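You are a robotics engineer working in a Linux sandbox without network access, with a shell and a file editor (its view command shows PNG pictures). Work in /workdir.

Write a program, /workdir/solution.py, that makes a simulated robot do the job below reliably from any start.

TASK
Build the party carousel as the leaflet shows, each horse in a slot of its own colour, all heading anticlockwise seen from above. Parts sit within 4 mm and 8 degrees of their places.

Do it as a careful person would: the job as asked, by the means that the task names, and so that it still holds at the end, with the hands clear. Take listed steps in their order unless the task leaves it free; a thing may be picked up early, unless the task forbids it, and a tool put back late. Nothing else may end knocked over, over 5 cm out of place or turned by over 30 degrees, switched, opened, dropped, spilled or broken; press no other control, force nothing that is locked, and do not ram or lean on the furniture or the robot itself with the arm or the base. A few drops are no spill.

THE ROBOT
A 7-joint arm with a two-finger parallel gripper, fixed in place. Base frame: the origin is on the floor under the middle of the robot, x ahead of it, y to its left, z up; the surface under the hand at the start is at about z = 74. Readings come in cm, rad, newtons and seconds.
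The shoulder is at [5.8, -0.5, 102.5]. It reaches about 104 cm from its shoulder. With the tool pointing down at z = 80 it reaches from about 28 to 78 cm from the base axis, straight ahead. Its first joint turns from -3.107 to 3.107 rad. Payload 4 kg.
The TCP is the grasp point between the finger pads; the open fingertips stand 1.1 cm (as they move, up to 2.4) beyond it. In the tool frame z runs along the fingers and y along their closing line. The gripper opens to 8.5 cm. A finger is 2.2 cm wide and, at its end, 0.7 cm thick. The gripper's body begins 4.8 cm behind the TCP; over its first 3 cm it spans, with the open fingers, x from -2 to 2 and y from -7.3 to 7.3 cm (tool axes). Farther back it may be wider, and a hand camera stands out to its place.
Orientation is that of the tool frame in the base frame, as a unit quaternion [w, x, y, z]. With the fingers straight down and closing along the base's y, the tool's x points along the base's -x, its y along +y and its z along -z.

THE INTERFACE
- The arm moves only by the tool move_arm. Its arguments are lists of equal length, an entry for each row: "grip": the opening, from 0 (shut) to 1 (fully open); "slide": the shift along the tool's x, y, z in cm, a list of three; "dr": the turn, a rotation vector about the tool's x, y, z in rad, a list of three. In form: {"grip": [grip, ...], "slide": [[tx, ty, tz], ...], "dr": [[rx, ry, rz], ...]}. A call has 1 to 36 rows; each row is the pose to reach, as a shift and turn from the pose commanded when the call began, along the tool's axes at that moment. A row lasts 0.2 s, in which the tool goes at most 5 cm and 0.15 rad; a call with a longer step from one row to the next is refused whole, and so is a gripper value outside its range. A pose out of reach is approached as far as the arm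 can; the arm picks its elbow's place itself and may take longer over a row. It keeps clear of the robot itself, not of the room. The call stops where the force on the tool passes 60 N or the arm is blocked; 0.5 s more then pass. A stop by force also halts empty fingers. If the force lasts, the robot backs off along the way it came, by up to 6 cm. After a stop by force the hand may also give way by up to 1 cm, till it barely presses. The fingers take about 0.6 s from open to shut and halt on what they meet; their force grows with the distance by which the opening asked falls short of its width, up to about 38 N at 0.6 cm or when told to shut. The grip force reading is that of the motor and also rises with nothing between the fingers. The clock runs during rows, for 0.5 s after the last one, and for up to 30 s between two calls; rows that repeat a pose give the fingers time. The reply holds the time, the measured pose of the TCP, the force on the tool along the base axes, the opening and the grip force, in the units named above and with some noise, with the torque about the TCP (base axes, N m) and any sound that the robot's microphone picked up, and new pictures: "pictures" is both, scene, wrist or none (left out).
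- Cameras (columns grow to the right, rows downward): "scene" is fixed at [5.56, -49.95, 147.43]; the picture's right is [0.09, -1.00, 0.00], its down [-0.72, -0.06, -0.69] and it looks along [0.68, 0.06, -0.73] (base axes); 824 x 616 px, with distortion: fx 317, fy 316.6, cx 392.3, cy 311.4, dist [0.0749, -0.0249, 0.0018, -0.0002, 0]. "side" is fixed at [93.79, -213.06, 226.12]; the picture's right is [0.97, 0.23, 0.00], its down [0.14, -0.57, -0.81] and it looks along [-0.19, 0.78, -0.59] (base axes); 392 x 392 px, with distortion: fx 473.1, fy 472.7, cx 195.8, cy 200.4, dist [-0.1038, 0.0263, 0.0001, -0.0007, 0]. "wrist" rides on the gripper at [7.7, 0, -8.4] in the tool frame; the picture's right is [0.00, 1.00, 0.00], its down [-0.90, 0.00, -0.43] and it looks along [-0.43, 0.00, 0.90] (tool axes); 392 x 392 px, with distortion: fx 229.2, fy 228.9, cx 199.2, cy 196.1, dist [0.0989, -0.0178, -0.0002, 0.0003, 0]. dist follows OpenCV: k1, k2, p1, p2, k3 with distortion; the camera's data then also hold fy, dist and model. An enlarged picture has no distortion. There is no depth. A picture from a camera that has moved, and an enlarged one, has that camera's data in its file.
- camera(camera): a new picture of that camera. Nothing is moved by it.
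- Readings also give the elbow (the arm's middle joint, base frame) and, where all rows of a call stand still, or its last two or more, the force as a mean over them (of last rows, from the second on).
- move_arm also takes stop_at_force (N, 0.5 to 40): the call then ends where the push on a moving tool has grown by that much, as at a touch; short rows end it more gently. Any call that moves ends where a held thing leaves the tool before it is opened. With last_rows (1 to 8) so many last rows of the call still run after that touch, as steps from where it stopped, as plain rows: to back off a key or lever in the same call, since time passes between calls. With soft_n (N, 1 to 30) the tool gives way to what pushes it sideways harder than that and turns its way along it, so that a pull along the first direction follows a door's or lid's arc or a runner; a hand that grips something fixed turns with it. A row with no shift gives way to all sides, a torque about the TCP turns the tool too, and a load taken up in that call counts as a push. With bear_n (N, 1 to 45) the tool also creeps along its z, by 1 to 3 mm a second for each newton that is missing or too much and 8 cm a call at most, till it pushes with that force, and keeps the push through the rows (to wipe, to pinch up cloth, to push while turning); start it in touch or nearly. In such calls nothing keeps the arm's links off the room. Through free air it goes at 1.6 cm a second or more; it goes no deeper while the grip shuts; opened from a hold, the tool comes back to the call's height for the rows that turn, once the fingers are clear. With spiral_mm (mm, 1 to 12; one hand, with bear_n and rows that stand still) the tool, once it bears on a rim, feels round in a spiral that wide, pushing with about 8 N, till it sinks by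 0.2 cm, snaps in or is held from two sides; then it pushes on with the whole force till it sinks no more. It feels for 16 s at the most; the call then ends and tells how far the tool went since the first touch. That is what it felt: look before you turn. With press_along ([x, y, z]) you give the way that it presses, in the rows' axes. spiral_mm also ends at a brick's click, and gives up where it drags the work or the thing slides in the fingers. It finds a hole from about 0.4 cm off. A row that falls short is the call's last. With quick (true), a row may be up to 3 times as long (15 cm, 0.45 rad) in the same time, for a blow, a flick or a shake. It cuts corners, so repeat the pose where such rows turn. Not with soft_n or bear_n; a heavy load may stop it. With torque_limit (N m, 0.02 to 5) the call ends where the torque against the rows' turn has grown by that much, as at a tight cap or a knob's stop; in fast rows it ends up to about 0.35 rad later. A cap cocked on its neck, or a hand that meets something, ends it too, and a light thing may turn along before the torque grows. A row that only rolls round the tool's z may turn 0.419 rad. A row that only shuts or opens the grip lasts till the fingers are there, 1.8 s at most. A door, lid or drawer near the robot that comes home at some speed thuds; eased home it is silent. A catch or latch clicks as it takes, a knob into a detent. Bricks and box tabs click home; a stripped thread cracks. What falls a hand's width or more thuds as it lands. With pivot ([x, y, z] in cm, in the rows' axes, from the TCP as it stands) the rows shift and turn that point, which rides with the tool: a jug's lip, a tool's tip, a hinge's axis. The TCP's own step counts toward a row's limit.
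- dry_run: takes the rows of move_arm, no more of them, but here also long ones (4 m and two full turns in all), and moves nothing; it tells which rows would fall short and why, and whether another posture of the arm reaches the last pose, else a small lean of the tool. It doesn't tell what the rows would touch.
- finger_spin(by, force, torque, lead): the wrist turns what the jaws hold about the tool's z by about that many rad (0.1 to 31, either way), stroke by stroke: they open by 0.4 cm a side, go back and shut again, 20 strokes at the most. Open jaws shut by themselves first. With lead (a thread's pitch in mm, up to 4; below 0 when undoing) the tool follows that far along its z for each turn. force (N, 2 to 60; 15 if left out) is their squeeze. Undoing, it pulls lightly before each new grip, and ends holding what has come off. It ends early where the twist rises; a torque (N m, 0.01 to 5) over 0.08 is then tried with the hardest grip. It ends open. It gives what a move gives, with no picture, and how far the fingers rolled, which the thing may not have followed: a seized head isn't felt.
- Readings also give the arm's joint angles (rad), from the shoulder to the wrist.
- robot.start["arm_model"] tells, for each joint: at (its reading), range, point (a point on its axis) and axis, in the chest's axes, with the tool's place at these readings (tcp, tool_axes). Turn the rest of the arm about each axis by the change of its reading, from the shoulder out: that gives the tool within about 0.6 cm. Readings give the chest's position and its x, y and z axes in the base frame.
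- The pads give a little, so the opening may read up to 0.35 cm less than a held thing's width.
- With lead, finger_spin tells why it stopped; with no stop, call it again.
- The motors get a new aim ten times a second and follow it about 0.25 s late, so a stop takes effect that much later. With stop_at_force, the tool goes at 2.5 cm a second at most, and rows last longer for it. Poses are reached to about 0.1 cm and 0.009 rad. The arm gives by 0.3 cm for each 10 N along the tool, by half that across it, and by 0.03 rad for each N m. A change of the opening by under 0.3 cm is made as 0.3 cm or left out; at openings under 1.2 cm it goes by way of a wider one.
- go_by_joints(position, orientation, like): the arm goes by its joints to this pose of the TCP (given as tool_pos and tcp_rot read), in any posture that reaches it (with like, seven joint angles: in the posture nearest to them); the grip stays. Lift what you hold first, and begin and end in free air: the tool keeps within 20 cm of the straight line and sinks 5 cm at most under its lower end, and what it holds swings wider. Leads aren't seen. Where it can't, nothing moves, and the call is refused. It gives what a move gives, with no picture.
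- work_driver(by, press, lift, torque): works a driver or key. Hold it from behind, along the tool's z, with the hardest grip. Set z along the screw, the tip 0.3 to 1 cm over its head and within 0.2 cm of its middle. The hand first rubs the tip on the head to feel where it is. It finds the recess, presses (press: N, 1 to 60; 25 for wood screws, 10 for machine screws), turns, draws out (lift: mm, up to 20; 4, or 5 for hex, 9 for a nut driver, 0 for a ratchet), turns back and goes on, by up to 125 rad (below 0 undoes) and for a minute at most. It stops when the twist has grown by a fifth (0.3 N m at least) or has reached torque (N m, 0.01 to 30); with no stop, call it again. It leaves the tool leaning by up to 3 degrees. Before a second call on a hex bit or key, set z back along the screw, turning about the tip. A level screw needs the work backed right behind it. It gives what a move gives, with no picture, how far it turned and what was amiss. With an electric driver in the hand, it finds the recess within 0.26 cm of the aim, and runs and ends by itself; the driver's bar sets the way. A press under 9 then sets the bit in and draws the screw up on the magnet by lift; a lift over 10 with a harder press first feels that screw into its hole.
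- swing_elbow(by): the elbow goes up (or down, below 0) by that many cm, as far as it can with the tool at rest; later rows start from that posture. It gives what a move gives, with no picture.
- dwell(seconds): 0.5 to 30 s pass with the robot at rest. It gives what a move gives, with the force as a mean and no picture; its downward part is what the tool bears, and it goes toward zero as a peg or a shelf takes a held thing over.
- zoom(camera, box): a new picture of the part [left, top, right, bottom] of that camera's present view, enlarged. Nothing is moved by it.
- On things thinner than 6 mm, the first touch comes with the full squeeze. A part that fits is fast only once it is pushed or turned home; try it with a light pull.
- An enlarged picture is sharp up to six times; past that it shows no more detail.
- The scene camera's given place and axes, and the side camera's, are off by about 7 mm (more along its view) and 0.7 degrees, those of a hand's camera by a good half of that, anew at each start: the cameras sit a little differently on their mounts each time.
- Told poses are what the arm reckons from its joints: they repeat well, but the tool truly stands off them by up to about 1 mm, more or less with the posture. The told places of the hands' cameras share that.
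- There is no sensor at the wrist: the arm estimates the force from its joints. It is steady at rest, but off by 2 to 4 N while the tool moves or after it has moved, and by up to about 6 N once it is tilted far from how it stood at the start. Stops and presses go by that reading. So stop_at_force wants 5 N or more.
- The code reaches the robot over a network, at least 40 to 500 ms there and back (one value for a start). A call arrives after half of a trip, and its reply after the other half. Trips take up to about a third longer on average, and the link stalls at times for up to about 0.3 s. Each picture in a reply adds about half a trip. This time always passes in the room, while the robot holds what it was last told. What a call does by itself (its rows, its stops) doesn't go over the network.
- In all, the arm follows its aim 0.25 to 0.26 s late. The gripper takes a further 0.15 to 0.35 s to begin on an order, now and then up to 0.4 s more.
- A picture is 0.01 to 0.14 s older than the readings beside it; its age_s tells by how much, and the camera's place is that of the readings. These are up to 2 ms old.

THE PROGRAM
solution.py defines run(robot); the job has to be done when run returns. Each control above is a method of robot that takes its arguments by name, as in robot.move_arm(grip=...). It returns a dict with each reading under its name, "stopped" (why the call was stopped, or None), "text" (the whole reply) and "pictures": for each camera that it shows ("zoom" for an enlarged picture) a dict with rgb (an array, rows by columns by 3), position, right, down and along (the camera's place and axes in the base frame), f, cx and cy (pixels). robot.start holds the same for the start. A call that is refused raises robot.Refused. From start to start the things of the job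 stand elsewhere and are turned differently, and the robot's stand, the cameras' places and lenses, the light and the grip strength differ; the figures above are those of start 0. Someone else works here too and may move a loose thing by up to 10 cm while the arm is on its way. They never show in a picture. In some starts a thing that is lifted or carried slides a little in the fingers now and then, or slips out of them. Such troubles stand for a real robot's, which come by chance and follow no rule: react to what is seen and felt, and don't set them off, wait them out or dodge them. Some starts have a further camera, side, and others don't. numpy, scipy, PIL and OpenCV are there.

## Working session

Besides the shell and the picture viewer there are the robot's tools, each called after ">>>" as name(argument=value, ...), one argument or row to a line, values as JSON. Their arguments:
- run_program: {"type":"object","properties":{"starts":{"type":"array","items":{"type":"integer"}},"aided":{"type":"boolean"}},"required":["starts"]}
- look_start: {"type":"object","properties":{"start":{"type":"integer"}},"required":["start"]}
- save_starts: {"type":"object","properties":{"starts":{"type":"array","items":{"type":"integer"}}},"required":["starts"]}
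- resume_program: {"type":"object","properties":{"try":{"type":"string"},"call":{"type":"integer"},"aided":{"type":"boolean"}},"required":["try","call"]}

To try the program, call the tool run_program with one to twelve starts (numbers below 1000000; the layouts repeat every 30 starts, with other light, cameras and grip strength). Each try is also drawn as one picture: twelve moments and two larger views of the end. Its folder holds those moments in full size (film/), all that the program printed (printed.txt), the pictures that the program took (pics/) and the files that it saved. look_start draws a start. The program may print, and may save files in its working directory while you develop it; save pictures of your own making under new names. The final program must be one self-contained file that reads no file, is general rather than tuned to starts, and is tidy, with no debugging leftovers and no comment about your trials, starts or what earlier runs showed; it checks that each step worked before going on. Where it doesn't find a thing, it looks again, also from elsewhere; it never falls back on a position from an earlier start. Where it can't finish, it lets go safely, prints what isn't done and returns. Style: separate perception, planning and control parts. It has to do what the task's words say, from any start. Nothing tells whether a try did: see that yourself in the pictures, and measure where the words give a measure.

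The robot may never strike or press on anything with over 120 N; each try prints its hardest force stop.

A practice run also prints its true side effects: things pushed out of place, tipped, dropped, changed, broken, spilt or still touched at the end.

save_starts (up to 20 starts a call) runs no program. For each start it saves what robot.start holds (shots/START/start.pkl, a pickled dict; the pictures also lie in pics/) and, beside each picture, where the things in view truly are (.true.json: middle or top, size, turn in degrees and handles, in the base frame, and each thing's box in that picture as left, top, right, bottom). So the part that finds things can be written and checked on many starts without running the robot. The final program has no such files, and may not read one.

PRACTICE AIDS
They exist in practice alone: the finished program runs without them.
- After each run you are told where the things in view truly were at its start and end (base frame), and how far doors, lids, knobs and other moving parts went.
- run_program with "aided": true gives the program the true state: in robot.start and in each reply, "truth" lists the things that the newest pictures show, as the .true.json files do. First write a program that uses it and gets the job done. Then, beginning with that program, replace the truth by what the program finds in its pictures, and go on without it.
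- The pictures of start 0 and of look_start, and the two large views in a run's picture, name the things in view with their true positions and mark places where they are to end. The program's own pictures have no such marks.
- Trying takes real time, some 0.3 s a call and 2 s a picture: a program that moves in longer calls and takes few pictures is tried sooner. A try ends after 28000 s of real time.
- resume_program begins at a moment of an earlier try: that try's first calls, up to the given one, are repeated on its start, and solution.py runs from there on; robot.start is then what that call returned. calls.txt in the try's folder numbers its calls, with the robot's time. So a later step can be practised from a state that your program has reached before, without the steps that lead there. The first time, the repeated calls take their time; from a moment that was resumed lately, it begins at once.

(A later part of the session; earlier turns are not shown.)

```bash
cd /workdir; cat dev/p3_camera.py dev/p4_finding.py
```

```text
# =============================================================================
# Perception: cameras, colours and the fitting of shapes to pictures
# =============================================================================

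WHITE = np.array([1.07, 1.0, 0.89], np.float32)

# For each colour: its hue, the spread of that hue and the range of its saturation.
HUES = {TABLE: (212, 22, 0.20, 0.64), BLUE: (212, 16, 0.62, 1.5), GOLD: (45, 8, 0.33, 1.5),
        WOOD: (29, 7, 0.25, 0.80), RED: (354, 10, 0.58, 1.5), PINK: (332, 12, 0.22, 0.68),
        GREEN: (132, 28, 0.28, 1.5)}


def likeness(rgb):
    """How much each pixel looks like each colour, from 0 to 1, along a new last axis."""
    balanced = (rgb / WHITE).astype(np.float32).reshape(-1, 1, 3)
    hue, saturation, value = cv2.cvtColor(balanced, cv2.COLOR_RGB2HSV).reshape(-1, 3).T

    def rise(x, at, width):
        return np.clip((x - at) / width + 0.5, 0, 1)

    like = np.zeros((len(hue), ANY + 1), np.float32)
    lit = rise(value, 22, 20)
    for colour, (middle, spread, least, most) in HUES.items():
        like[:, colour] = (np.exp(-0.5 * (wrap(hue - middle, 360) / spread) ** 2) * lit
                           * rise(saturation, least, 0.14) * rise(-saturation, -most, 0.14))
    like[:, CREAM] = rise(-saturation, -0.22, 0.16) * rise(value, 55, 40)
    like[:, DARK] = rise(-value, -60, 40) * rise(-saturation, -0.4, 0.3)
    like[:, MOTLEY] = 1 - like[:, TABLE]
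    like[:, ANY] = 1
    return like.reshape(*rgb.shape[:-1], -1)


class Mount:
    """By how much a camera truly sits off its told place, in its own axes."""

    def __init__(self, spread):
        self.twist = np.zeros(6)
        self.spread = np.array(spread, float)


class View:
    """A picture with the camera that took it and the robot's links, as balls, at that moment."""

    def __init__(self, picture, mount, links=np.zeros((0, 4))):
        self.rgb = np.asarray(picture["rgb"], np.float32)
        self.size = np.array(self.rgb.shape[1::-1])
        axes = np.array([picture["right"], picture["down"], picture["along"]], float).T
        self.told = frame(picture["position"], Rotation.from_matrix(axes).as_matrix())
        self.focal = np.array([picture["f"], picture.get("fy", picture["f"])], float)
        self.middle = np.array([picture["cx"], picture["cy"]], float) - 0.5
        self.distortion = np.array(picture.get("dist", np.zeros(5)), float)
        self.mount = mount
        self.links = links[np.linalg.norm(links[:, :3] - self.told[:3, 3], axis=1) > links[:, 3] + 2]
        self._colours = None

    @property
    def pose(self):
        return self.told @ frame(self.mount.twist[:3], turn(self.mount.twist[3:]))

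    @property
    def colours(self):
        if self._colours is None:
            self._colours = likeness(cv2.GaussianBlur(self.rgb, (0, 0), 0.6))
        return self._colours

    def project(self, points):
        """The pixels of points; far outside the picture for those that the lens can't show."""
        local = apply(inverse(self.pose), points)
        flat = local[..., :2] / np.maximum(local[..., 2:], 1e-3)
        x, y = np.moveaxis(np.clip(flat, -3, 3), -1, 0)
        k1, k2, p1, p2, k3 = self.distortion
        r2 = x * x + y * y
        radial = np.where(r2 < 3.2, 1 + r2 * (k1 + r2 * (k2 + r2 * k3)), 9)
        bent = np.stack([x * radial + 2 * p1 * x * y + p2 * (r2 + 2 * x * x),
                         y * radial + 2 * p2 * x * y + p1 * (r2 + 2 * y * y)], -1)
        return bent * self.focal + self.middle

    def shows(self, pixels, border=2):
        return ((pixels >= border) & (pixels <= self.size - 1 - border)).all(-1)

    def on_level(self, pixels, z):
        """Where the pixels' rays meet the level z."""
        flat = ((np.asarray(pixels, float) - self.middle) / self.focal).reshape(-1, 1, 2)
        flat = cv2.undistortPoints(flat, np.eye(3), self.distortion).reshape(-1, 2)
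        pose = self.pose
        rays = np.c_[flat, np.ones(len(flat))] @ pose[:3, :3].T
        return pose[:3, 3] + rays * ((z - pose[2, 3]) / np.minimum(rays[:, 2], -1e-3))[:, None]

    def blocked(self, points):
        """Which points lie behind the robot's own links."""
        eye = self.pose[:3, 3]
        rays, balls = (points - eye).astype(np.float32), (self.links[:, :3] - eye).astype(np.float32)
        along = unit(rays).astype(np.float32) @ balls.T
        grazing = np.sqrt((balls ** 2).sum(1) - self.links[:, 3] ** 2).astype(np.float32)
        return ((along > grazing) & (along < np.linalg.norm(rays, axis=1, keepdims=True))).any(1)

    def pixel_size(self, points):
        return np.linalg.norm(points - self.told[:3, 3], axis=-1) / self.focal[0]

    def index(self, pixels):
        """The rows and columns nearest to pixels."""
        return tuple(np.clip(np.rint(pixels[..., k]), 0, self.size[k] - 1).astype(int) for k in (1, 0))


def cast(eye, points, bodies):
    """For rays from the eye through the points: the share of the way to the first hit, and its colour."""
    rays = (points - eye).astype(np.float32)
    directions = unit(rays)
    nearness, colours = np.zeros(len(rays)), np.full(len(rays), ANY)
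    for mesh, pose in bodies:
        centre = apply(pose, mesh.centre) - eye
        reach = np.linalg.norm(centre)
        near = np.arange(len(rays))
        if reach > mesh.radius:
            near = near[directions @ centre > np.sqrt(reach ** 2 - mesh.radius ** 2)]
        if not len(near):
            continue
        corners = apply(pose, mesh.triangles) - eye
        duals = np.cross(np.roll(corners, -1, 1), np.roll(corners, -2, 1))
        volume = (duals[:, 0] * corners[:, 0]).sum(1)
        facing = volume < -1e-9
        if not facing.any():
            continue
        duals = (duals[facing] / volume[facing, None, None]).astype(np.float32)
        a, b, c = (rays[near] @ duals[:, k].T for k in range(3))
        hits = np.where(np.minimum(np.minimum(a, b), c) >= -1e-5, a + b + c, 0)
        first = hits.argmax(1)
        hit = hits[np.arange(len(near)), first]
        nearer = hit > nearness[near]
        nearness[near[nearer]] = hit[nearer]
        colours[near[nearer]] = mesh.colours[facing][first[nearer]]
    return 1 / np.maximum(nearness, 1e-9), colours


Outline = namedtuple("Outline", "points across left right")


def outline(view, mesh, pose, others, count=300, apart=0.0):
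    """Points on a body's edges that the view shows, in the body's frame, with the colours on their sides.

    across leads from each point to where its right colour lies, at least `apart` off.
    """
    eye = view.pose[:3, 3]
    local_eye = apply(inverse(pose), eye)
    facing = ((local_eye - mesh.triangles[:, 0]) * mesh.normals).sum(1)[mesh.sides] > 0
    edges = mesh.edges[(mesh.sharp & facing.any(1)) | (facing[:, 0] != facing[:, 1])]
    ends = view.project(apply(pose, edges))
    edges = edges[(ends.max(1) > 0).all(1) & (ends.min(1) < view.size).all(1)]
    lengths = np.linalg.norm(np.diff(unit(edges - local_eye), axis=1)[:, 0], axis=1)
    total = np.cumsum(np.r_[0, lengths])
    count = int(min(count, total[-1] * view.focal[0] / 2))
    at = (np.arange(count) + 0.5) / max(count, 1) * total[-1]
    index = np.searchsorted(total, at) - 1
    start, along = edges[index, 0], edges[index, 1] - edges[index, 0]
    points = start + along * ((at - total[index]) / lengths[index])[:, None]
    world = apply(pose, points)
    across = unit(np.cross(along, points - local_eye)) * np.maximum(1.8 * view.pixel_size(world), apart)[:, None]
    probes = np.concatenate([world, apply(pose, points - across), apply(pose, points + across)])
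    share, colours = cast(eye, probes, [(mesh, pose), *others])
    share, (_, left, right) = share.reshape(3, -1), colours.reshape(3, -1)
    seen = ((1 - share[0]) * np.linalg.norm(world - eye, axis=1) < 0.05) & view.shows(view.project(world))
    seen[seen] = ~view.blocked(probes.reshape(3, -1, 3)[:, seen].reshape(-1, 3)).reshape(3, -1).any(0)
    return Outline(points[seen], across[seen], left[seen], right[seen])


def side_likeness(like, own, opposite):
    """How well colours suit a side; where the side's colour is unknown, it has to differ from the opposite one."""
    rows = np.arange(len(own))
    return np.where((own == ANY)[:, None], 1 - like[rows, :, opposite], like[rows, :, own])


Matches = namedtuple("Matches", "points pixels normals weights colours")


def match_edges(view, line, pose, reach):
    """Seeks each outline point's edge in the picture, up to `reach` cm across it."""
    world = apply(pose, line.points)
    pixels = view.project(world)
    ahead = view.project(apply(pose, line.points + line.across)) - pixels
    along = np.cross(line.across @ pose[:3, :3].T, unit(world - view.pose[:3, 3]))
    normals = unit((view.project(world + along) - pixels) @ [[0, 1], [-1, 0]])
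    normals *= np.sign((normals * ahead).sum(1, keepdims=True))
    span = max(reach / np.median(view.pixel_size(world)), 2.5)
    step = max(1.0, span / 14)
    offsets = np.arange(-np.ceil(span / step) - 3, np.ceil(span / step) + 4) * step
    spots = (pixels[:, None] + normals[:, None] * offsets[:, None]).astype(np.float32)
    image = cv2.GaussianBlur(view.rgb, (0, 0), 0.6 * step)
    profile = cv2.remap(image, spots, None, cv2.INTER_LINEAR, borderMode=cv2.BORDER_REPLICATE)
    like = likeness(profile)
    left = side_likeness(like, line.left, line.right)
    right = side_likeness(like, line.right, line.left)
    suits = np.maximum(left[:, :-6], left[:, 1:-5]) * np.maximum(right[:, 5:-1], right[:, 6:])
    slope = np.linalg.norm(profile[:, 2:] - profile[:, :-2], axis=2)[:, 1:-1]
    before, here, after = slope[:, :-2], slope[:, 1:-1], slope[:, 2:]
    peak = (here >= before) & (here > after) & (here > 7)
    score = peak * here / (here + 25) * (0.08 + suits) * np.exp(-0.5 * (offsets[3:-3] / span) ** 2)
    rows, best = np.arange(len(pixels)), score.argmax(1)
    before, here, after = before[rows, best], here[rows, best], after[rows, best]
    offset = offsets[3:-3][best] + step * 0.5 * (after - before) / np.maximum(2 * here - before - after, 1e-6)
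    weights = score[rows, best] * np.where(line.left != line.right, 1, 0.4)
    return Matches(line.points, pixels + normals * offset[:, None], normals, weights, np.c_[line.left, line.right])


def misfit(view, matches, pose):
    return ((view.project(apply(pose, matches.points)) - matches.pixels) * matches.normals).sum(1)


def spreads(shift=(0, 0, 0), tilt=0.0, spin=0.0):
    """Twists, one a row, by which a pose may be off: shifts along x, y, z, tilts and a spin about z."""
    twists = np.diag([*shift, tilt, tilt, spin]).astype(float)
    return twists[twists.any(1)]


class Guess:
    """A body's pose as it is being fitted. It may move along `freedoms`, each row a likely amount."""

    def __init__(self, mesh, pose, freedoms, about=None):
        self.mesh, self.start, self.freedoms = mesh, pose, np.reshape(freedoms, (-1, 6))
        self.about = apply(pose, mesh.centre) if about is None else about
        self.amounts = np.zeros(len(self.freedoms))
        self.agreement, self.count = 0.0, 0
        self.covariance = np.eye(len(self.amounts))

    @property
    def pose(self):
        return nudged(self.start, self.amounts @ self.freedoms, self.about)

    def judge(self, findings):
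        """Notes how many edge points were sought and, colour by colour alike, what share was found."""
        found, colours = [np.zeros(0, bool)], [np.zeros((0, 2), int)]
        for view, matches, size in findings:
            telling = matches.colours[:, 0] != matches.colours[:, 1]
            close = np.abs(misfit(view, matches, self.pose)) < max(1.0, 0.05 / size)
            found.append((close & (matches.weights > 0.15))[telling])
            colours.append(matches.colours[telling])
        found, colours = np.concatenate(found), np.concatenate(colours)
        groups = [found[(colours == colour).any(1)] for colour in np.unique(self.mesh.colours)]
        weights = np.array([min(len(group), 20) for group in groups])
        self.count = len(found)
        self.detail = {int(c): (len(g), round(float(g.mean()), 2)) for c, g in zip(np.unique(self.mesh.colours), groups) if len(g)}
        self.agreement = sum(weight * group.mean() for weight, group in zip(weights, groups) if weight) / max(weights.sum(), 12)

    def doubt(self, point):
        """The standard deviations along x, y and z of a point that rides with the body."""
        moves = self.freedoms[:, :3] + np.cross(self.freedoms[:, 3:], point - self.about)
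        return np.sqrt(np.diag(moves.T @ self.covariance @ moves))


def fit(views, guesses, others, reaches=(0.5, 0.25, 0.1, 0.04), mounts=(), count=300):
    """Moves the guesses, and the given camera mounts, till their edges lie on those of the pictures."""
    unknowns = [(guess.amounts, np.ones(len(guess.amounts))) for guess in guesses]
    unknowns += [(mount.twist, mount.spread) for mount in mounts]
    bounds = np.cumsum([0] + [len(values) for values, _ in unknowns])
    pairs = []
    for reach in reaches:
        pairs = []
        for view, (k, guess) in itertools.product(views, enumerate(guesses)):
            rest = others + [(other.mesh, other.pose) for other in guesses if other is not guess]
            line = outline(view, guess.mesh, guess.pose, rest, count)
            if len(line.points) >= 6:
                size = np.median(view.pixel_size(apply(guess.pose, line.points)))
                moving = [k] + [len(guesses) + m for m, mount in enumerate(mounts) if mount is view.mount]
                pairs.append((view, guess, match_edges(view, line, guess.pose, reach), size, moving))
        for share in (0.8, 0.4, 0.25):
            normal = np.eye(bounds[-1])
            pull = -np.concatenate([values / scale for values, scale in unknowns])
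            for view, guess, matches, size, moving in pairs:
                errors = misfit(view, matches, guess.pose)
                jacobian = np.zeros((len(errors), bounds[-1]))
                for k in moving:
                    values, scale = unknowns[k]
                    for i in range(len(values)):
                        values[i] += 1e-3 * scale[i]
                        jacobian[:, bounds[k] + i] = (misfit(view, matches, guess.pose) - errors) * 1e3
                        values[i] -= 1e-3 * scale[i]
                width = max(share * reach / size, 0.7)
                weights = matches.weights / (1 + (errors / width) ** 2) ** 2 / (1 + (0.03 / size) ** 2)
                normal += jacobian.T @ (jacobian * weights[:, None])
                pull -= jacobian.T @ (errors * weights)
            covariance = np.linalg.inv(normal)
            for k, (values, scale) in enumerate(unknowns):
                values += (covariance @ pull)[bounds[k]:bounds[k + 1]] * scale
    for k, guess in enumerate(guesses):
        guess.covariance = covariance[bounds[k]:bounds[k + 1], bounds[k]:bounds[k + 1]]
        guess.judge([(view, matches, size) for view, owner, matches, size, _ in pairs if owner is guess])
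    return pairs


# =============================================================================
# Perception: finding things and keeping track of them
# =============================================================================

class Thing:
    """Something on the table. One that sits in a seat has a support and moves along with it."""

    def __init__(self, kind, pose, support=None):
        self.kind, self.pose, self.support = kind, pose, support

    @property
    def body(self):
        return self.kind.mesh, self.pose

    @property
    def middle(self):
        return apply(self.pose, self.kind.mesh.centre)

    @property
    def skin(self):
        return apply(self.pose, self.kind.skin)


def best_views(views, point, count):
    """The views that show a point, the finest first."""
    showing = [view for view in views if view.shows(view.project(point), 8) and not view.blocked(point[None])[0]]
    return sorted(showing, key=lambda view: view.pixel_size(point))[:count]


def unexplained(view, things):
    """Which pixels show neither a known thing nor the dark of the robot."""
    mask = (view.colours[..., DARK] < 0.5).astype(np.uint8)
    for thing in things:
        pixels = view.project(apply(thing.pose, thing.kind.skin[::3]))
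        pixels = pixels[view.shows(pixels, -60)]
        if len(pixels):
            cv2.fillConvexPoly(mask, cv2.convexHull(np.rint(pixels).astype(np.int32)), 0)
    return mask


def colour_share(views, masks, spots, offsets, colours):
    """For each spot: how much the points at these offsets from it have one of the colours, within the masks."""
    total, count = np.zeros(len(spots)), np.zeros(len(spots))
    for view, mask in zip(views, masks):
        pixels = view.project(spots[:, None] + offsets)
        seen = view.shows(pixels) * mask[view.index(pixels)]
        total = total + (view.colours[view.index(pixels)][..., colours].max(-1) * seen).sum(1)
        count = count + seen.sum(1)
    return total / np.maximum(count + 0.1 * len(offsets), len(offsets))


def outline_score(views, kind, pose, shifts, others):
    """For each shift of a pose: how well the colours beside its edges suit the pictures."""
    total, count = np.zeros(len(shifts)), 0
    for view in views:
        line = outline(view, kind.mesh, pose, others, 110, kind.grain)
        points, across, left, right = (values[line.left != line.right] for values in line)
        suits = 1
        for side, own, opposite in ((-1, left, right), (1, right, left)):
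            index = view.index(view.project(apply(pose, points + side * across) + shifts[:, None]))
            suits = suits * np.where(own == ANY, 1 - view.colours[(*index, opposite)], view.colours[(*index, own)])
        total, count = total + suits.sum(1), count + len(points)
    return total / max(count, 25)


def grid(low, high, step):
    """Spots on the table's level, in rows and columns."""
    x, y = np.meshgrid(np.arange(low[0], high[0], step), np.arange(low[1], high[1], step))
    return np.stack([x, y, np.full_like(x, TABLE_TOP)], -1)


def beyond(hull, points):
    """How far points lie outside a convex outline on the table; below zero inside."""
    return (points[:, :2] @ hull.equations[:, :2].T + hull.equations[:, 2]).max(1)


def likely_poses(views, kind, rest, spots, things, most):
    """Poses at some of the spots at which a thing of this kind may rest, each with its score."""
    upright = lean_of(rest) < 0.1
    core = apply(rest, UP * kind.core[0])
    colours = np.unique(kind.mesh.colours)
    masks = [unexplained(view, things) for view in views]
    spots = spots[colour_share(views, masks, spots, core[None], colours) > 0.4]
    girth = circle(kind.core[1], 0, 8) * (1 if upright else 0.5)
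    promise = colour_share(views, masks, spots, np.r_[core + girth, [0.5 * core, core]], colours)
    spots, promise = spots[promise > 0.55], promise[promise > 0.55]
    turns = kind.turns if upright else 1
    sweep = np.linalg.norm(apply(rest, kind.skin)[:, :2], axis=1).max()
    yaws = np.arange(0, 2 * np.pi / turns, 1.5 * kind.grain / sweep) if turns else [0.0]
    others, found = [thing.body for thing in things], []
    while len(spots) and len(found) < most:
        spot = spots[promise.argmax()]
        near = np.linalg.norm(spots - spot, axis=1) < 5 * kind.grain + 2
        chosen = best_views(views, spot + core, 3)
        scores = np.array([outline_score(chosen, kind, frame(spot, yaw=yaw) @ rest, spots[near] - spot, others)
                           for yaw in yaws])
        yaw, shift = np.unravel_index(scores.argmax(), scores.shape)
        found.append((scores.max(), frame(spots[near][shift], yaw=yaws[yaw]) @ rest))
        spots, promise = spots[~near], promise[~near]
    return found


def refined(views, kind, pose, others, shift, spin, mounts=()):
    """Fits a thing that rests at about this pose, give or take the shift and the spin."""
    lying = lean_of(pose) > 0.5
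    tilt = 0.15 if lying else 0.02 if kind in HORSES.values() else 0.0
    freedoms = spreads((shift, shift, 0.15 if lying else 0.01), tilt, spin if kind.turns or lying else 0.0)
    guess = Guess(kind.mesh, pose, freedoms, None if lying else pose[:3, 3])
    fit(views, [guess], others, np.geomspace(1.5 * shift, 0.05, 3 + int(shift > 0.3) + int(shift > 0.9)), mounts)
    return guess


SURE = 0.5


class Tabletop:
    """All that is known to stand on the table."""

    def __init__(self):
        self.things = []
        self.edge = None

    def trace_edge(self, views):
        """Widens the table's known outline by the largest stretch of its colour in the views."""
        spots = grid((-40, -125), (130, 125), 1.0)
        masks = [unexplained(view, []) for view in views]
        share = colour_share(views, masks, spots.reshape(-1, 3), np.zeros((1, 3)), [TABLE]).reshape(spots.shape[:2])
        bare = cv2.morphologyEx((share > 0.55).astype(np.uint8), cv2.MORPH_OPEN, np.ones((3, 3), np.uint8))
        count, labels = cv2.connectedComponents(cv2.dilate(bare, np.ones((9, 9), np.uint8)))
        if count > 1:
            points = spots[(labels == np.bincount(labels[bare > 0]).argmax()) & (bare > 0)][:, :2]
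            known = [] if self.edge is None else [self.edge.points[self.edge.vertices]]
            self.edge = ConvexHull(np.concatenate([points, *known]))

    def spots(self, step, margin):
        if self.edge is None:
            return np.zeros((0, 3))
        spots = grid(self.edge.min_bound, self.edge.max_bound, step).reshape(-1, 3)
        return spots[beyond(self.edge, spots) < -margin]

    def of_kind(self, kind):
        return [thing for thing in self.things if thing.kind is kind]

    def borne_by(self, support):
        """A thing and all that rests on it."""
        return [support] + [above for thing in self.things if thing.support is support
                            for above in self.borne_by(thing)]

    def bodies(self, without=()):
        return [thing.body for thing in self.things if thing not in without]

    def relocate(self, thing, pose):
        change = pose @ inverse(thing.pose)
        for member in self.borne_by(thing):
            member.pose = change @ member.pose

    def forget(self, thing):
        gone = self.borne_by(thing)
        self.things = [other for other in self.things if other not in gone]

    def overlaps(self, kind, pose):
        """Whether a thing there would share its room with a known one."""
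        if not self.things:
            return False
        skin = cKDTree(np.concatenate([thing.skin for thing in self.things]))
        return (skin.query(apply(pose, kind.skin[::7]), distance_upper_bound=1)[0] < 0.3).mean() > 0.25

    def seek(self, views, kind, wanted, rests, sure=SURE):
        """Adds things of a kind that the views show, till there are as many as wanted."""
        missing = wanted - len(self.of_kind(kind))
        if missing <= 0:
            return
        spots = self.spots(max(kind.grain, 0.45), 1.5)
        leads = [lead for rest in rests for lead in likely_poses(views, kind, rest, spots, self.things, missing + 6)]
        leads = [pose for score, pose in sorted(leads, key=lambda lead: -lead[0])[:missing + 2] if score > 0.25]
        guesses = [refined(best_views(views, apply(pose, kind.mesh.centre), 5), kind, pose, self.bodies(),
                           kind.grain, 0.2) for pose in leads]
        TRACE(kind, guesses)
        for guess in sorted(guesses, key=lambda guess: -guess.agreement):
            if guess.agreement > sure and len(self.of_kind(kind)) < wanted and not self.overlaps(kind, guess.pose):
                self.things.append(Thing(kind, guess.pose))

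    def seek_in_seats(self, views, kinds, support, seats):
        """Adds the things of these kinds that sit in the support's seats."""
        for seat in seats:
            place = support.pose @ seat.pose
            if any(gap(thing.pose, place)[0] < 1 for thing in self.things if thing.support is support):
                continue
            chosen = best_views(views, place[:3, 3] + UP * 3, 5)
            options = [(kind, place @ frame(yaw=yaw)) for kind in kinds for yaw in (0, np.pi)]
            kind, pose = max(options, key=lambda option: outline_score(chosen, *option, np.zeros((1, 3)), self.bodies()))
            guess = refined(chosen, kind, pose, self.bodies(), 0.15, 0.05)
            TRACE(kind, [guess])
            if guess.agreement > 0.7 * SURE:
                self.things.append(Thing(kind, guess.pose, support))


def TRACE(kind, guesses):
    print(kind.name, [(round(float(g.agreement), 2), g.pose[:2, 3].round(1).tolist(), g.detail if g.agreement>.2 else g.count) for g in guesses])
```

```bash
cd /workdir; cat dev/p5_arm.py dev/p6_planner.py dev/p7_control.py
```

```text
# =============================================================================
# Planning: what the arm reaches and the ways it takes
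# =============================================================================

UPPER_ARM, FOREARM, WRIST_TO_TCP = 42.1, 31.4, 30.95
JOINT_BOUNDS = np.array([[-2.9, 2.9], [-2.0, 2.0], [-1, 1], [0.3, 2.42], [-2.7, 2.7], [0.2, 1.95], [-2.85, 2.85]])


def upright_tool(heading):
    """The tool pointing down, its camera looking toward the heading."""
    return turn(UP * heading) @ np.diag([-1.0, 1.0, -1.0])


class Kinematics:
    """The arm with its elbow straight above the line from shoulder to wrist."""

    def __init__(self, start):
        chest = frame(start["chest position"], np.transpose(start["chest axes"]))
        first, second = apply(chest, start["arm_model"]["point"][:2])
        self.shoulder = np.array([first[0], first[1], second[2]])

    def bearing(self, point):
        return np.arctan2(point[1] - self.shoulder[1], point[0] - self.shoulder[0])

    def posture(self, pose):
        """The joint angles for a tool pose; a wrist out of reach gives a straight elbow."""
        wrist = pose[:3, 3] - WRIST_TO_TCP * pose[:3, 2]
        span = np.linalg.norm(wrist - self.shoulder)
        elbow = np.arccos(np.clip((span ** 2 - UPPER_ARM ** 2 - FOREARM ** 2) / (2 * UPPER_ARM * FOREARM), -1, 1))
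        lean = (np.arccos((wrist - self.shoulder)[2] / span)
                - np.arctan2(FOREARM * np.sin(elbow), UPPER_ARM + FOREARM * np.cos(elbow)))
        bearing = self.bearing(wrist)
        hand = (turn(UP * bearing) @ turn([0, lean + elbow, 0])).T @ pose[:3, :3]
        return np.array([bearing, lean, 0, elbow, -np.arctan2(hand[1, 2], hand[0, 2]),
                         np.arccos(np.clip(hand[2, 2], -1, 1)), np.arctan2(hand[2, 1], hand[2, 0])])

    def slack(self, pose):
        """How far the joints stay from their bounds at a pose; below zero it is out of reach."""
        angles = self.posture(pose)
        return min((angles - JOINT_BOUNDS[:, 0]).min(), (JOINT_BOUNDS[:, 1] - angles).min())

    def elbow(self, pose):
        bearing, lean = self.posture(pose)[:2]
        return self.shoulder + turn(UP * bearing) @ turn([0, lean, 0]) @ UP * UPPER_ARM

    def stance(self, pose):
        """A tool pose as bearing, distance, height, roll and the three terms of its tilt."""
        point = pose[:3, 3]
        bearing, heading = self.bearing(point), np.arctan2(-pose[0, 1], pose[1, 1])
        return np.array([bearing, np.hypot(*(point - self.shoulder)[:2]), point[2], (heading - bearing) % (2 * np.pi),
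                         *turn_vector(upright_tool(heading).T @ pose[:3, :3])])

    def pose_at(self, stance):
        bearing, distance, height, roll = stance[:4]
        x, y = self.shoulder[:2] + distance * np.array([np.cos(bearing), np.sin(bearing)])
        return frame((x, y, height), upright_tool(bearing + roll) @ turn(stance[4:]))

    def sweep(self, start, end):
        """Poses from start to end, round the shoulder and never through the last joint's stop."""
        first, last = self.stance(start), self.stance(end)
        change = np.abs(last - first)
        count = int(max(gap(start, end)[0] / 3, change[[0, *range(3, 7)]].max() / 0.15)) + 2
        return [self.pose_at(stance) for stance in np.linspace(first, last, count)]

    def links(self, pose, opening, elbow=None):
        """The hand and the arm as balls."""
        elbow = self.elbow(pose) if elbow is None else elbow
        wrist = pose[:3, 3] - WRIST_TO_TCP * pose[:3, 2]
        return np.concatenate([moved_beads(pose, hand_beads(round(opening, 1))), beads(wrist, elbow, 5.0),
                               beads(elbow, self.shoulder, 5.5)])


def blend(start, end, share):
    rotation = start[:3, :3] @ turn(share * turn_vector(start[:3, :3].T @ end[:3, :3]))
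    return frame(start[:3, 3] + share * (end[:3, 3] - start[:3, 3]), rotation)


def paced(poses, step, swing=0.125):
    """One pose for each row of a move along the poses, gathering and losing speed gently."""
    lengths = [max(distance / step, angle / swing, 1e-6) for distance, angle in map(gap, poses, poses[1:])]
    marks = np.cumsum([0, *lengths])
    for count in itertools.count(1):
        speeds = np.minimum(np.minimum(np.arange(1, count + 1), np.arange(count, 0, -1)) / 2.5, 1)
        if speeds.sum() >= marks[-1]:
            break
    places = np.interp(np.cumsum(speeds) / speeds.sum() * marks[-1], marks, np.arange(len(poses)))
    legs = np.minimum(places.astype(int), len(poses) - 2)
    return [blend(poses[leg], poses[leg + 1], place - leg) for leg, place in zip(legs, places)]


# =============================================================================
# Planning: grasps, places and routes clear of all that is known
# =============================================================================

SPREAD = 1.8      # by how much the fingers open beyond a part's width
BACK_OFF = 7.0    # how far behind a grasp, along the fingers, the hand stops to look
ROOMY = 2.5       # a clearance that needs no improving

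# tool: the tool's pose in the part's frame.
Grasp = namedtuple("Grasp", "tool width cost")


def backed_off(pose, distance=BACK_OFF):
    return pose @ frame((0, 0, -distance))


def tilt_of(tool):
    return np.pi - lean_of(tool)


@functools.cache
def pad_settings(width, low, high, tilt):
    """Tool poses at a tilt that bring the pads onto a stretch of the z axis, with the length gripped."""
    rotation = upright_tool(0) @ turn([0, tilt, 0])
    axis = np.outer(np.linspace(low, high, 25), UP)
    settings = []
    for side in np.linspace(-2.4, 2.4, 25):
        tip = np.array([side, 0, low + 1.1 * abs(np.sin(tilt))])
        x, _, z = ((axis - tip) @ rotation).T
        inside = np.clip(np.minimum(1.1 - np.abs(x), np.minimum(-z, 3.6 + z)), 0, 0.8)
        settings.append((np.sqrt(inside / 0.8).mean() * (high - low), backed_off(frame(tip, rotation), fingertip(width))))
    return sorted([setting for setting in settings if setting[0] > 0.3], key=lambda setting: -setting[0])


def grasps(kind, pose, upright_after):
    """The ways to take a part as it rests, with the fingers closing level, the best first."""
    options = []
    for hold in kind.holds:
        closings = hold.closings
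        if closings is None:
            steepest = np.arctan2(pose[2, 1], pose[2, 0]) if lean_of(pose) > 0.2 else None
            closings = np.arange(24) * np.pi / 12 if steepest is None else [steepest - QUARTER, steepest + QUARTER]
        for closing, tilt in itertools.product(closings, np.arange(-12, 13) * np.pi / 24):
            for length, tool in pad_settings(hold.width, hold.low, hold.high, tilt):
                tool = frame(yaw=closing - QUARTER) @ tool
                world = pose @ tool
                if abs(world[2, 1]) > 0.25 or tilt_of(world) > 1.1:
                    break
                if apply(world, oblong(1.1, hold.width / 2 + 0.7, fingertip(hold.width)))[:, 2].min() > TABLE_TOP + 0.12:
                    tilts = tilt_of(world) + (abs(tilt) if upright_after else tilt_of(world))
                    options.append(Grasp(tool, hold.width, hold.cost + tilts + 0.5 / length))
                    break
    return sorted(options, key=lambda grasp: grasp.cost)


def seatings(support, seat):
    """The poses that a part may take in a seat, each with how much less it is liked."""
    if seat.turns:
        return [(support.pose @ seat.pose @ frame(yaw=k * 2 * np.pi / seat.turns), 0.0) for k in range(seat.turns)]
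    return [(support.pose @ seat.pose @ frame(yaw=k * np.pi / 12), 0.0) for k in range(24)]


def levelled(pose):
    return frame(pose[:3, 3], yaw=yaw_of(pose))


class Obstacles:
    """The surfaces of some things, for asking how far balls stay from them."""

    def __init__(self, points):
        self.tree = cKDTree(np.concatenate([*points, [[0, 0, -1e3]]]), balanced_tree=False, compact_nodes=False)

    def clearance(self, balls):
        least = ROOMY
        for group, bound in ((balls[balls[:, 3] <= 1], 1), (balls[balls[:, 3] > 1], 5.5)):
            distances = self.tree.query(group[:, :3], distance_upper_bound=bound + ROOMY)[0]
            least = (distances - group[:, 3]).min(initial=least)
        return least


class Planner:
    """Chooses grasps and routes among the things that are known, leaving out the one being handled."""

    def __init__(self, kinematics, tabletop, handled=None):
        self.kinematics = kinematics
        self.things = [thing for thing in tabletop.things if thing is not handled]
        self.obstacles = Obstacles([thing.skin for thing in self.things])
        self.neighbours = functools.cache(
            lambda support: Obstacles([thing.skin for thing in self.things if thing is not support]))
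        corners = tabletop.edge.points[tabletop.edge.vertices]
        self.fence = ConvexHull(np.concatenate([corners, (circle(25, 0, 8) + kinematics.shoulder)[:, :2]]))

    def headroom(self, balls):
        """How far balls stay above the table, and off the walls that may stand round it."""
        return (np.minimum(balls[:, 2] - TABLE_TOP, 6 - beyond(self.fence, balls)) - balls[:, 3]).min()

    def within_reach(self, pose):
        """The pose, drawn as far toward the middle of the arm's range as it has to be."""
        stance = self.kinematics.stance(pose)
        for _ in range(40):
            elbow = self.kinematics.posture(self.kinematics.pose_at(stance))[3]
            if JOINT_BOUNDS[3, 0] + 0.1 < elbow < JOINT_BOUNDS[3, 1] - 0.02:
                break
            stance[1] += 0.5 if elbow > 1.5 else -0.5
        return self.kinematics.pose_at(stance)

    def hand_cost(self, tool, width, support, lift, allowance=np.inf):
        """What speaks against having the hand here, coming and going both along its fingers and upward."""
        poses = [tool, backed_off(tool, 3), backed_off(tool), *[shifted(tool, UP * lift * k / 3) for k in (1, 2, 3)]]
        slack = min(self.kinematics.slack(pose) for pose in (poses[0], poses[2], poses[5]))
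        cost = 3 * max(0.3 - slack, 0)
        if slack < 0 or cost >= allowance:
            return np.inf
        balls = np.concatenate([self.kinematics.links(pose, width + SPREAD) for pose in poses]
                               + [moved_beads(tool, hand_beads(width))])
        if self.headroom(balls) < 0.08 or self.obstacles.clearance(balls) < 0.12:
            return np.inf
        return cost + 0.3 / (self.neighbours(support).clearance(balls) + 0.1) - 0.3 / (ROOMY + 0.1)

    def roll_cost(self, start, end):
        return 0.04 * abs(self.kinematics.stance(start)[3] - self.kinematics.stance(end)[3])

    def choose_place(self, grasp, start, places, support, lift, allowance=np.inf):
        """Of some poses for a held part: the best one and its cost, or None."""
        best = None
        for cost, k in sorted((dislike + self.roll_cost(start, place @ grasp.tool), k)
                              for k, (place, dislike) in enumerate(places)):
            if cost >= allowance:
                break
            cost += self.hand_cost(places[k][0] @ grasp.tool, grasp.width, support, lift, allowance - cost)
            if cost < allowance:
                best, allowance = (places[k][0], cost), cost - 0.05
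        return best

    def choose_grasp(self, thing, start, places, support, lift):
        """The best grasp that serves to take a thing and to bring it to one of some poses, or None."""
        best, allowance = None, np.inf
        for grasp in grasps(thing.kind, thing.pose, lean_of(places[0][0]) < 0.2):
            if grasp.cost >= allowance:
                break
            tool = thing.pose @ grasp.tool
            cost = grasp.cost + self.roll_cost(start, tool)
            cost += self.hand_cost(tool, grasp.width, thing.support, 4, allowance - cost)
            cost += own_cost(thing.kind, grasp) if cost < allowance else 0
            place = self.choose_place(grasp, tool, places, support, lift, allowance - cost) if cost < allowance else None
            if place:
                best, allowance = grasp, cost + place[1] - 0.03
        return best

    def route(self, start, end, opening, load=np.zeros((0, 4))):
        """Legs from one tool pose to another: up, across and down, as low as is safe. None if there is no way."""

        def room(poses):
            balls = np.concatenate([part for pose in poses
                                    for part in (self.kinematics.links(pose, opening), moved_beads(pose, load))])
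            return min(self.obstacles.clearance(balls), self.headroom(balls))

        def passable(poses):
            angles = np.array([self.kinematics.posture(pose) for pose in poses])
            return (min(map(self.kinematics.slack, poses[1:])) > min(self.kinematics.slack(start), 0) - 0.1
                    and np.abs(np.diff(angles[:, [4, 6]], axis=0)).max() < 0.9)

        rising, sinking = room([start]), room([end])
        direct = self.kinematics.sweep(start, end)
        if room(direct) > min(ROOMY, rising, sinking) - 0.1 - 0.1 * (len(direct) < 4) and passable(direct):
            if len(direct) < 4 or min(rising, sinking) > ROOMY - 0.1:
                return [direct]
        for height in np.arange(max(start[2, 3], end[2, 3]), TABLE_TOP + 55, 3):
            first, last = (self.within_reach(shifted(pose, UP * (height - pose[2, 3]))) for pose in (start, end))
            legs = [self.kinematics.sweep(*ends) for ends in ((start, first), (first, last), (last, end))]
            if (all(map(passable, legs)) and room(legs[1]) > ROOMY - 0.1
                    and room(legs[0]) > min(0.5 * rising, 1) - 0.1 and room(legs[2]) > min(0.5 * sinking, 1) - 0.1):
                return [leg for leg in legs if max(gap(leg[0], leg[-1])) > 0.005]
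        return None


def own_cost(kind, grasp):
    """What speaks against a grasp because the hand comes near the rest of the part."""
    skin = apply(inverse(grasp.tool), kind.skin)
    jutting = skin[(np.abs(skin[:, 1]) > grasp.width / 2 + 0.06) | (skin[:, 2] < -2.5)]
    balls = np.concatenate([moved_beads(frame((0, 0, -back)), hand_beads(grasp.width + SPREAD)) for back in (0, 1.5, 3)]
                           + [hand_beads(grasp.width)])
    clearance = Obstacles([jutting]).clearance(balls)
    return np.inf if clearance < 0.1 else 0.1 / (clearance + 0.2) * (kind is FLAG)


# =============================================================================
# Control
# =============================================================================

class Setback(Exception):
    """A step went wrong in a way that another attempt may put right."""


class Arm:
    """Moves the tool and the fingers, and keeps the latest readings."""

    def __init__(self, robot):
        self.robot = robot
        self.reading = robot.start
        self.kinematics = Kinematics(robot.start)
        self.aim = self.pose
        self.grip = WIDEST

    @property
    def pose(self):
        return frame(self.reading["tool_pos"], Rotation.from_quat(np.roll(self.reading["tcp_rot"], -1)).as_matrix())

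    @property
    def opening(self):
        return float(np.clip(self.reading["opening"], 0, WIDEST))

    @property
    def force(self):
        return np.array(self.reading.get("mean force", self.reading["force"]))

    def links(self):
        return self.kinematics.links(self.pose, self.opening, np.array(self.reading["elbow"]))

    def run_rows(self, poses, **options):
        """Goes through one pose a row. Tells whether it got to the end."""
        for first in range(0, len(poses), 36):
            batch = poses[first:first + 36]
            steps = [inverse(self.aim) @ pose for pose in batch]
            self.reading = self.robot.move_arm(grip=[self.grip / WIDEST] * len(steps),
                                               slide=[step[:3, 3].tolist() for step in steps],
                                               dr=[turn_vector(step[:3, :3]).tolist() for step in steps], **options)
            distance, angle = gap(self.pose, batch[-1])
            if self.reading["stopped"] or distance > 0.9 or angle > 0.06:
                self.aim = self.pose
                return False
            self.aim = batch[-1]
        return True

    def travel(self, legs, step=4.0):
        """Follows the legs of a route, each a list of poses, and comes to rest."""
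        rows = [row for leg in legs for row in paced(leg, step)]
        if not self.run_rows(rows + rows[-1:]):
            raise Setback("the arm did not get where it was sent")

    def move(self, pose, step=2.5):
        self.travel([[self.aim, pose]], step)

    def feel(self, pose, step, force):
        """Moves straight to a pose unless it meets a push. Tells whether it got there."""
        return self.run_rows(paced([self.aim, pose], step) + [pose] * 2, stop_at_force=force)

        self.grip = float(np.clip(opening, 0, WIDEST))
        self.run_rows([self.aim] * 3)

    def settle_posture(self, pose):
        """Goes to a pose by the joints, with the elbow up."""
        quaternion = np.roll(Rotation.from_matrix(pose[:3, :3]).as_quat(), 1)
        self.reading = self.robot.go_by_joints(position=pose[:3, 3].tolist(), orientation=quaternion.tolist(),
                                               like=self.kinematics.posture(pose).tolist())
        self.aim = self.pose


class Cameras:
    """Takes pictures and turns them into views."""

    def __init__(self, robot, arm):
        self.robot, self.arm = robot, arm
        self.mounts = {"wrist": Mount([0.4, 0.4, 0.6, 0.008, 0.008, 0.008]),
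                       "scene": Mount([0.7, 0.7, 1.1, 0.013, 0.013, 0.013])}
        self.first = {name: self.view(name, robot.start["pictures"][name]) for name in self.mounts}
        self.first_tool = arm.pose

    def view(self, name, picture):
        return View(picture, self.mounts[name], self.arm.links())

    def shoot(self, name):
        return self.view(name, self.robot.camera(camera=name)["pictures"][name])

    def close_up(self, name, point, radius):
        """A list with the enlarged view of a ball; empty where the camera doesn't face it."""
        lens = self.first[name]
        if name == "wrist":
            point = apply(self.first_tool @ inverse(self.arm.pose), point)
        pixel = lens.project(point)
        if not lens.shows(pixel, 0):
            return []
        half = np.clip(radius / lens.pixel_size(point) * lens.size / lens.size.min(), lens.size / 14, lens.size / 2 - 1)
        middle = np.clip(pixel, half, lens.size - half)
        box = [int(edge) for edge in (*(middle - half), *(middle + half))]
        return [self.view(name, self.robot.zoom(camera=name, box=box)["pictures"]["zoom"])]
```

```bash
cd /workdir; cat tmp/lib.py tmp/t.py tmp/f1.py tmp/f2.py tmp/f3.py tmp/mont.py; cat solution.py; ls runs tmp
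```

```text
import glob as _g
for _f in sorted(_g.glob('/workdir/dev/p*.py')): exec(compile(open(_f).read(),_f,'exec'))
import json,glob,numpy as np
def truth(s):
    T=[]
    for f in sorted(glob.glob(f'shots/{s}/pics/*.true.json')):
        for t in json.load(open(f))['things']:
            if not any(t['name']==u['name'] and t['centre']==u['centre'] for u in T): T.append(t)
    return T
if __name__=='__main__':
  for s in range(20):
    T=truth(s)
    print(s,len(T))
    for t in T:
        if 'horse' in t['name'] and t is not T[1]: continue
        print('    ',t['name'][-8:],t['centre'],t['yaw'],t['tilt'] or '', 'r=%.0f'%np.hypot(t['centre'][0]-5.8,t['centre'][1]),end=';')
    print()
  S={}
  for s in range(20):
    for t in truth(s): S.setdefault(t['name'],set()).add((tuple(t['size']),tuple(t['foot_top_z'])))
  print(S)
from geo import *
from t import truth
import time,os
os.chdir('/workdir'); ims=[]
for s in range(30):
    st=pickle.load(open(f'shots/{s}/start.pkl','rb')); T={t['name']:t for t in truth(s)}
    v=View(st['pictures']['scene'],Mount([.7]*6)); t0=time.time(); W=Tabletop()
    W.trace_edge([v]); 
    im=v.rgb[...,::-1].astype(np.uint8).copy(); P=W.edge.points[W.edge.vertices]; P=np.concatenate([np.linspace(a,b,20) for a,b in zip(P,np.roll(P,-1,0))])
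    cv2.polylines(im,[v.project(np.c_[P,np.full(len(P),74)]).astype(np.int32)],True,(0,255,0),3); ims.append(im)
mont(ims,6,330,labels=list(range(30)))
from geo import *
from t import truth
import time,os,lib
os.chdir('/workdir')
np.set_printoptions(precision=3,suppress=True)
NAME={'carousel base':BASE,'carousel deck':DECK,'striped column':COLUMN,'favour jar':JAR,'upper post':POST,'striped canopy':CANOPY,'carousel flag':FLAG,'pink horse':HORSES[PINK],'blue horse':HORSES[BLUE],'green horse':HORSES[GREEN]}
def check(W,s):
    out=[]
    for t in truth(s):
        c=W.of_kind(NAME[t['name']]); d=[np.linalg.norm(x.middle-t['centre']) for x in c]
        out.append(t['name'].split()[-1][:3]+(':%.2f'%min(d) if d else ':MISSING'))
    print(' '.join(out))
def loadlog(d):
    log=pickle.load(open(d+'/log.pkl','rb')); M={"wrist": Mount([0.4, 0.4, 0.6, 0.008, 0.008, 0.008]),"scene": Mount([0.7, 0.7, 1.1, 0.013, 0.013, 0.013])}
    V={}
    for tag,cam,p,l in log: V.setdefault((tag,cam),[]).append(View(p,M[cam],l))
    return V,M
if __name__=='__main__':
  if len(sys.argv)>2 and sys.argv[1]=='q': lib.TRACE=lambda *a:0; sys.argv.pop(1)
  for d in sys.argv[1:]:
    s=int(d.split('start')[-1]); V,M=loadlog(d); t0=time.time(); W=Tabletop(); print('==',s)
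    W.trace_edge(V['start','scene']); W.seek(V['start','scene'],BASE,1,BASE.rests,.2); b=W.things[0]
    hi=V['high','wrist']
    g=refined(hi[:1],BASE,b.pose,[],2,.1); g=refined(hi,BASE,g.pose,[],.8,.05,[M['wrist']]); print(g.agreement,M['wrist'].twist)
    g=refined(hi+V['low','wrist'],BASE,g.pose,[],.3,.05,[M['wrist']]); print(g.detail,M['wrist'].twist,g.pose[:3,3]); b.pose=g.pose
    c=b.pose[:3,3]
    for views in (hi,hi+[v for k in V if ' ' in k[0] for v in V[k]]):
      W.trace_edge(views)
      for kind,n in ((LEAFLET,1),(DECK,1),(RACK,1),(CANOPY,1),(HOLDER,1),(COLUMN,1),(JAR,4),(POST,1),(FLAG,1)):
        W.seek(views,kind,n,kind.rests[:1]); 
        if kind is RACK and W.of_kind(RACK): W.seek_in_seats(views,list(HORSES.values()),W.of_kind(RACK)[0],STALLS)
      for kind,n in ((COLUMN,1),(JAR,4),(POST,1),(FLAG,1)): W.seek(views,kind,n,kind.rests[1:])
      check(W,s); print([k.name for k in (LEAFLET,RACK,HOLDER) if not W.of_kind(k)],'time',time.time()-t0)
    mont([draw(v,W.bodies(),k=1.25) for v in hi+[v for k in V if ' ' in k[0] for v in V[k]]],4,490)
from f2 import *
def hsv(v,P):
    u=v.project(P); u=u[v.shows(u)&~v.blocked(P)]
    if not len(u): return np.zeros((0,3))
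    c=v.rgb[np.rint(u[:,1]).astype(int),np.rint(u[:,0]).astype(int)]/WHITE
    return cv2.cvtColor(c.astype(np.float32)[:,None],cv2.COLOR_RGB2HSV)[:,0]
lib.TRACE=lambda *a:0
for s in (8,14,16,17,27):
    V,M=loadlog(f'runs/010_start{s}'); W=Tabletop(); W.trace_edge(V['start','scene']); W.seek(V['start','scene'],BASE,1,BASE.rests,.2); b=W.things[0]; hi=V['high','wrist']
    g=refined(hi[:1],BASE,b.pose,[],2,.1); g=refined(hi,BASE,g.pose,[],.8,.05,[M['wrist']]); g=refined(hi+V['low','wrist'],BASE,g.pose,[],.3,.05,[M['wrist']])
    def q(P,views): return np.percentile(np.concatenate([hsv(v,P) for v in views]),[10,50,90],axis=0).T.round(2).tolist()
    top=lambda k: np.concatenate([apply(g.pose@SLOTS[i].pose,oblong(1.05,.64,1.19,16)) for i in (k,k+3)])
    print(s,g.detail)
    for n,P in (('blue',top(1)),('pink',top(0)),('green',top(2)),('table',apply(g.pose,circle(13,0,60))),('cream',apply(g.pose,circle(4.5,1.8,20))),('gold',apply(g.pose,oblong(1.5,1.5,3.5,16)))):
        r=q(P,V['low','wrist']+hi); print('   ',n,[[round(x,2) for x in y] for y in r])
import sys,cv2,numpy as np,glob
def mont(ims,cols,size,out='/workdir/tmp/a.png',labels=None):
    L=[]
    for i,im in enumerate(ims):
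        s=size/max(im.shape[:2]); im=cv2.resize(im,None,fx=s,fy=s,interpolation=cv2.INTER_AREA if s<1 else cv2.INTER_CUBIC)
        c=np.zeros((size,size,3),np.uint8); c[:im.shape[0],:im.shape[1]]=im[:size,:size]
        if labels: cv2.putText(c,str(labels[i]),(3,14),0,0.5,(0,255,255),1)
        L.append(c)
    while len(L)%cols: L.append(L[0]*0)
    m=np.vstack([np.hstack(L[i:i+cols]) for i in range(0,len(L),cols)])
    keep=m.any(axis=(1,2)); cv2.imwrite(out,m[keep])
if __name__=='__main__':
    run=glob.glob('/workdir/runs/%s*'%sys.argv[1])[0]; ids=[]
    for a in sys.argv[4:]:
        if '-' in a: x,y=a.split('-'); ids+=range(int(x),int(y)+1)
        else: ids.append(int(a))
    fs=[f for i in ids for f in sorted(glob.glob(run+'/pics/%03d_*.png'%i))]
    mont([cv2.imread(f) for f in fs],int(sys.argv[2]),int(sys.argv[3]),labels=[f.split('/')[-1][:-4] for f in fs])
import sys,pickle; sys.path.insert(0,'/workdir/tmp')
from lib import *
np.set_printoptions(precision=2,suppress=True)
def run(robot):
    a=Arm(robot); K=a.kinematics; C=Cameras(robot,a); W=Tabletop(); log=[]
    def pic(tag,cam='wrist'):
        p=robot.camera(camera=cam)['pictures'][cam]; log.append((tag,cam,p,a.links()))
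    log.append(('start','scene',robot.start['pictures']['scene'],a.links()))
    log.append(('start','wrist',robot.start['pictures']['wrist'],a.links()))
    W.seek(list(C.first.values()),BASE,1,np.array([6,0,74.]),90,BASE.rests,.2)
    b=W.things[0].pose[:3,3]; P=Planner(K,W)
    def st(p,z,roll,tilt=0): return P.within_reach(frame([p[0],p[1],z],upright_tool(K.bearing(p)+roll)@turn([0,tilt,0])))
    def go(T): a.travel([K.sweep(a.aim,T)])
    a.move(shifted(a.aim,UP*max(110-a.aim[2,3],.1)))
    a.settle_posture(st(b,110,.6)); print(a.reading['t'],a.reading['joint angles'])
    for roll in (.6,2.2,3.8,5.4): go(st(b,110,roll)); pic('high')
    pic('high','scene')
    for roll,tilt in ((4.7,.35),(3.1,0),(1.2,-.35)):
        R=upright_tool(K.bearing(b)+roll)@turn([0,tilt,0]); go(backed_off(frame(b+UP*2,R),12)); pic('low')
    T={t['name']:np.array(t['centre']) for t in robot.start['truth']}
    a.move(shifted(a.aim,UP*20))
    for n,rolls in (('carousel deck',(.6,5.4)),('green horse',(5.4,.6))):
        for r in rolls: go(st(T[n],110,r)); pic(n)
    pickle.dump(log,open('log.pkl','wb'))
runs:
001_start0
004_start0
005_start0
006_start0
007_start0
008_start0
009_start0
010_start14
010_start16
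010_start17
010_start18
010_start27
010_start8

tmp:
__pycache__
a.png
b.png
base_lib.py
col.py
f1.py
f2.py
f3.py
g1.py
g2.py
g3.py
g4.py
g5.py
g6.py
g7.py
geo.py
lay.py
lib.py
m.py
mont.py
t.py
t2.py
t3.py
wm.npy
```

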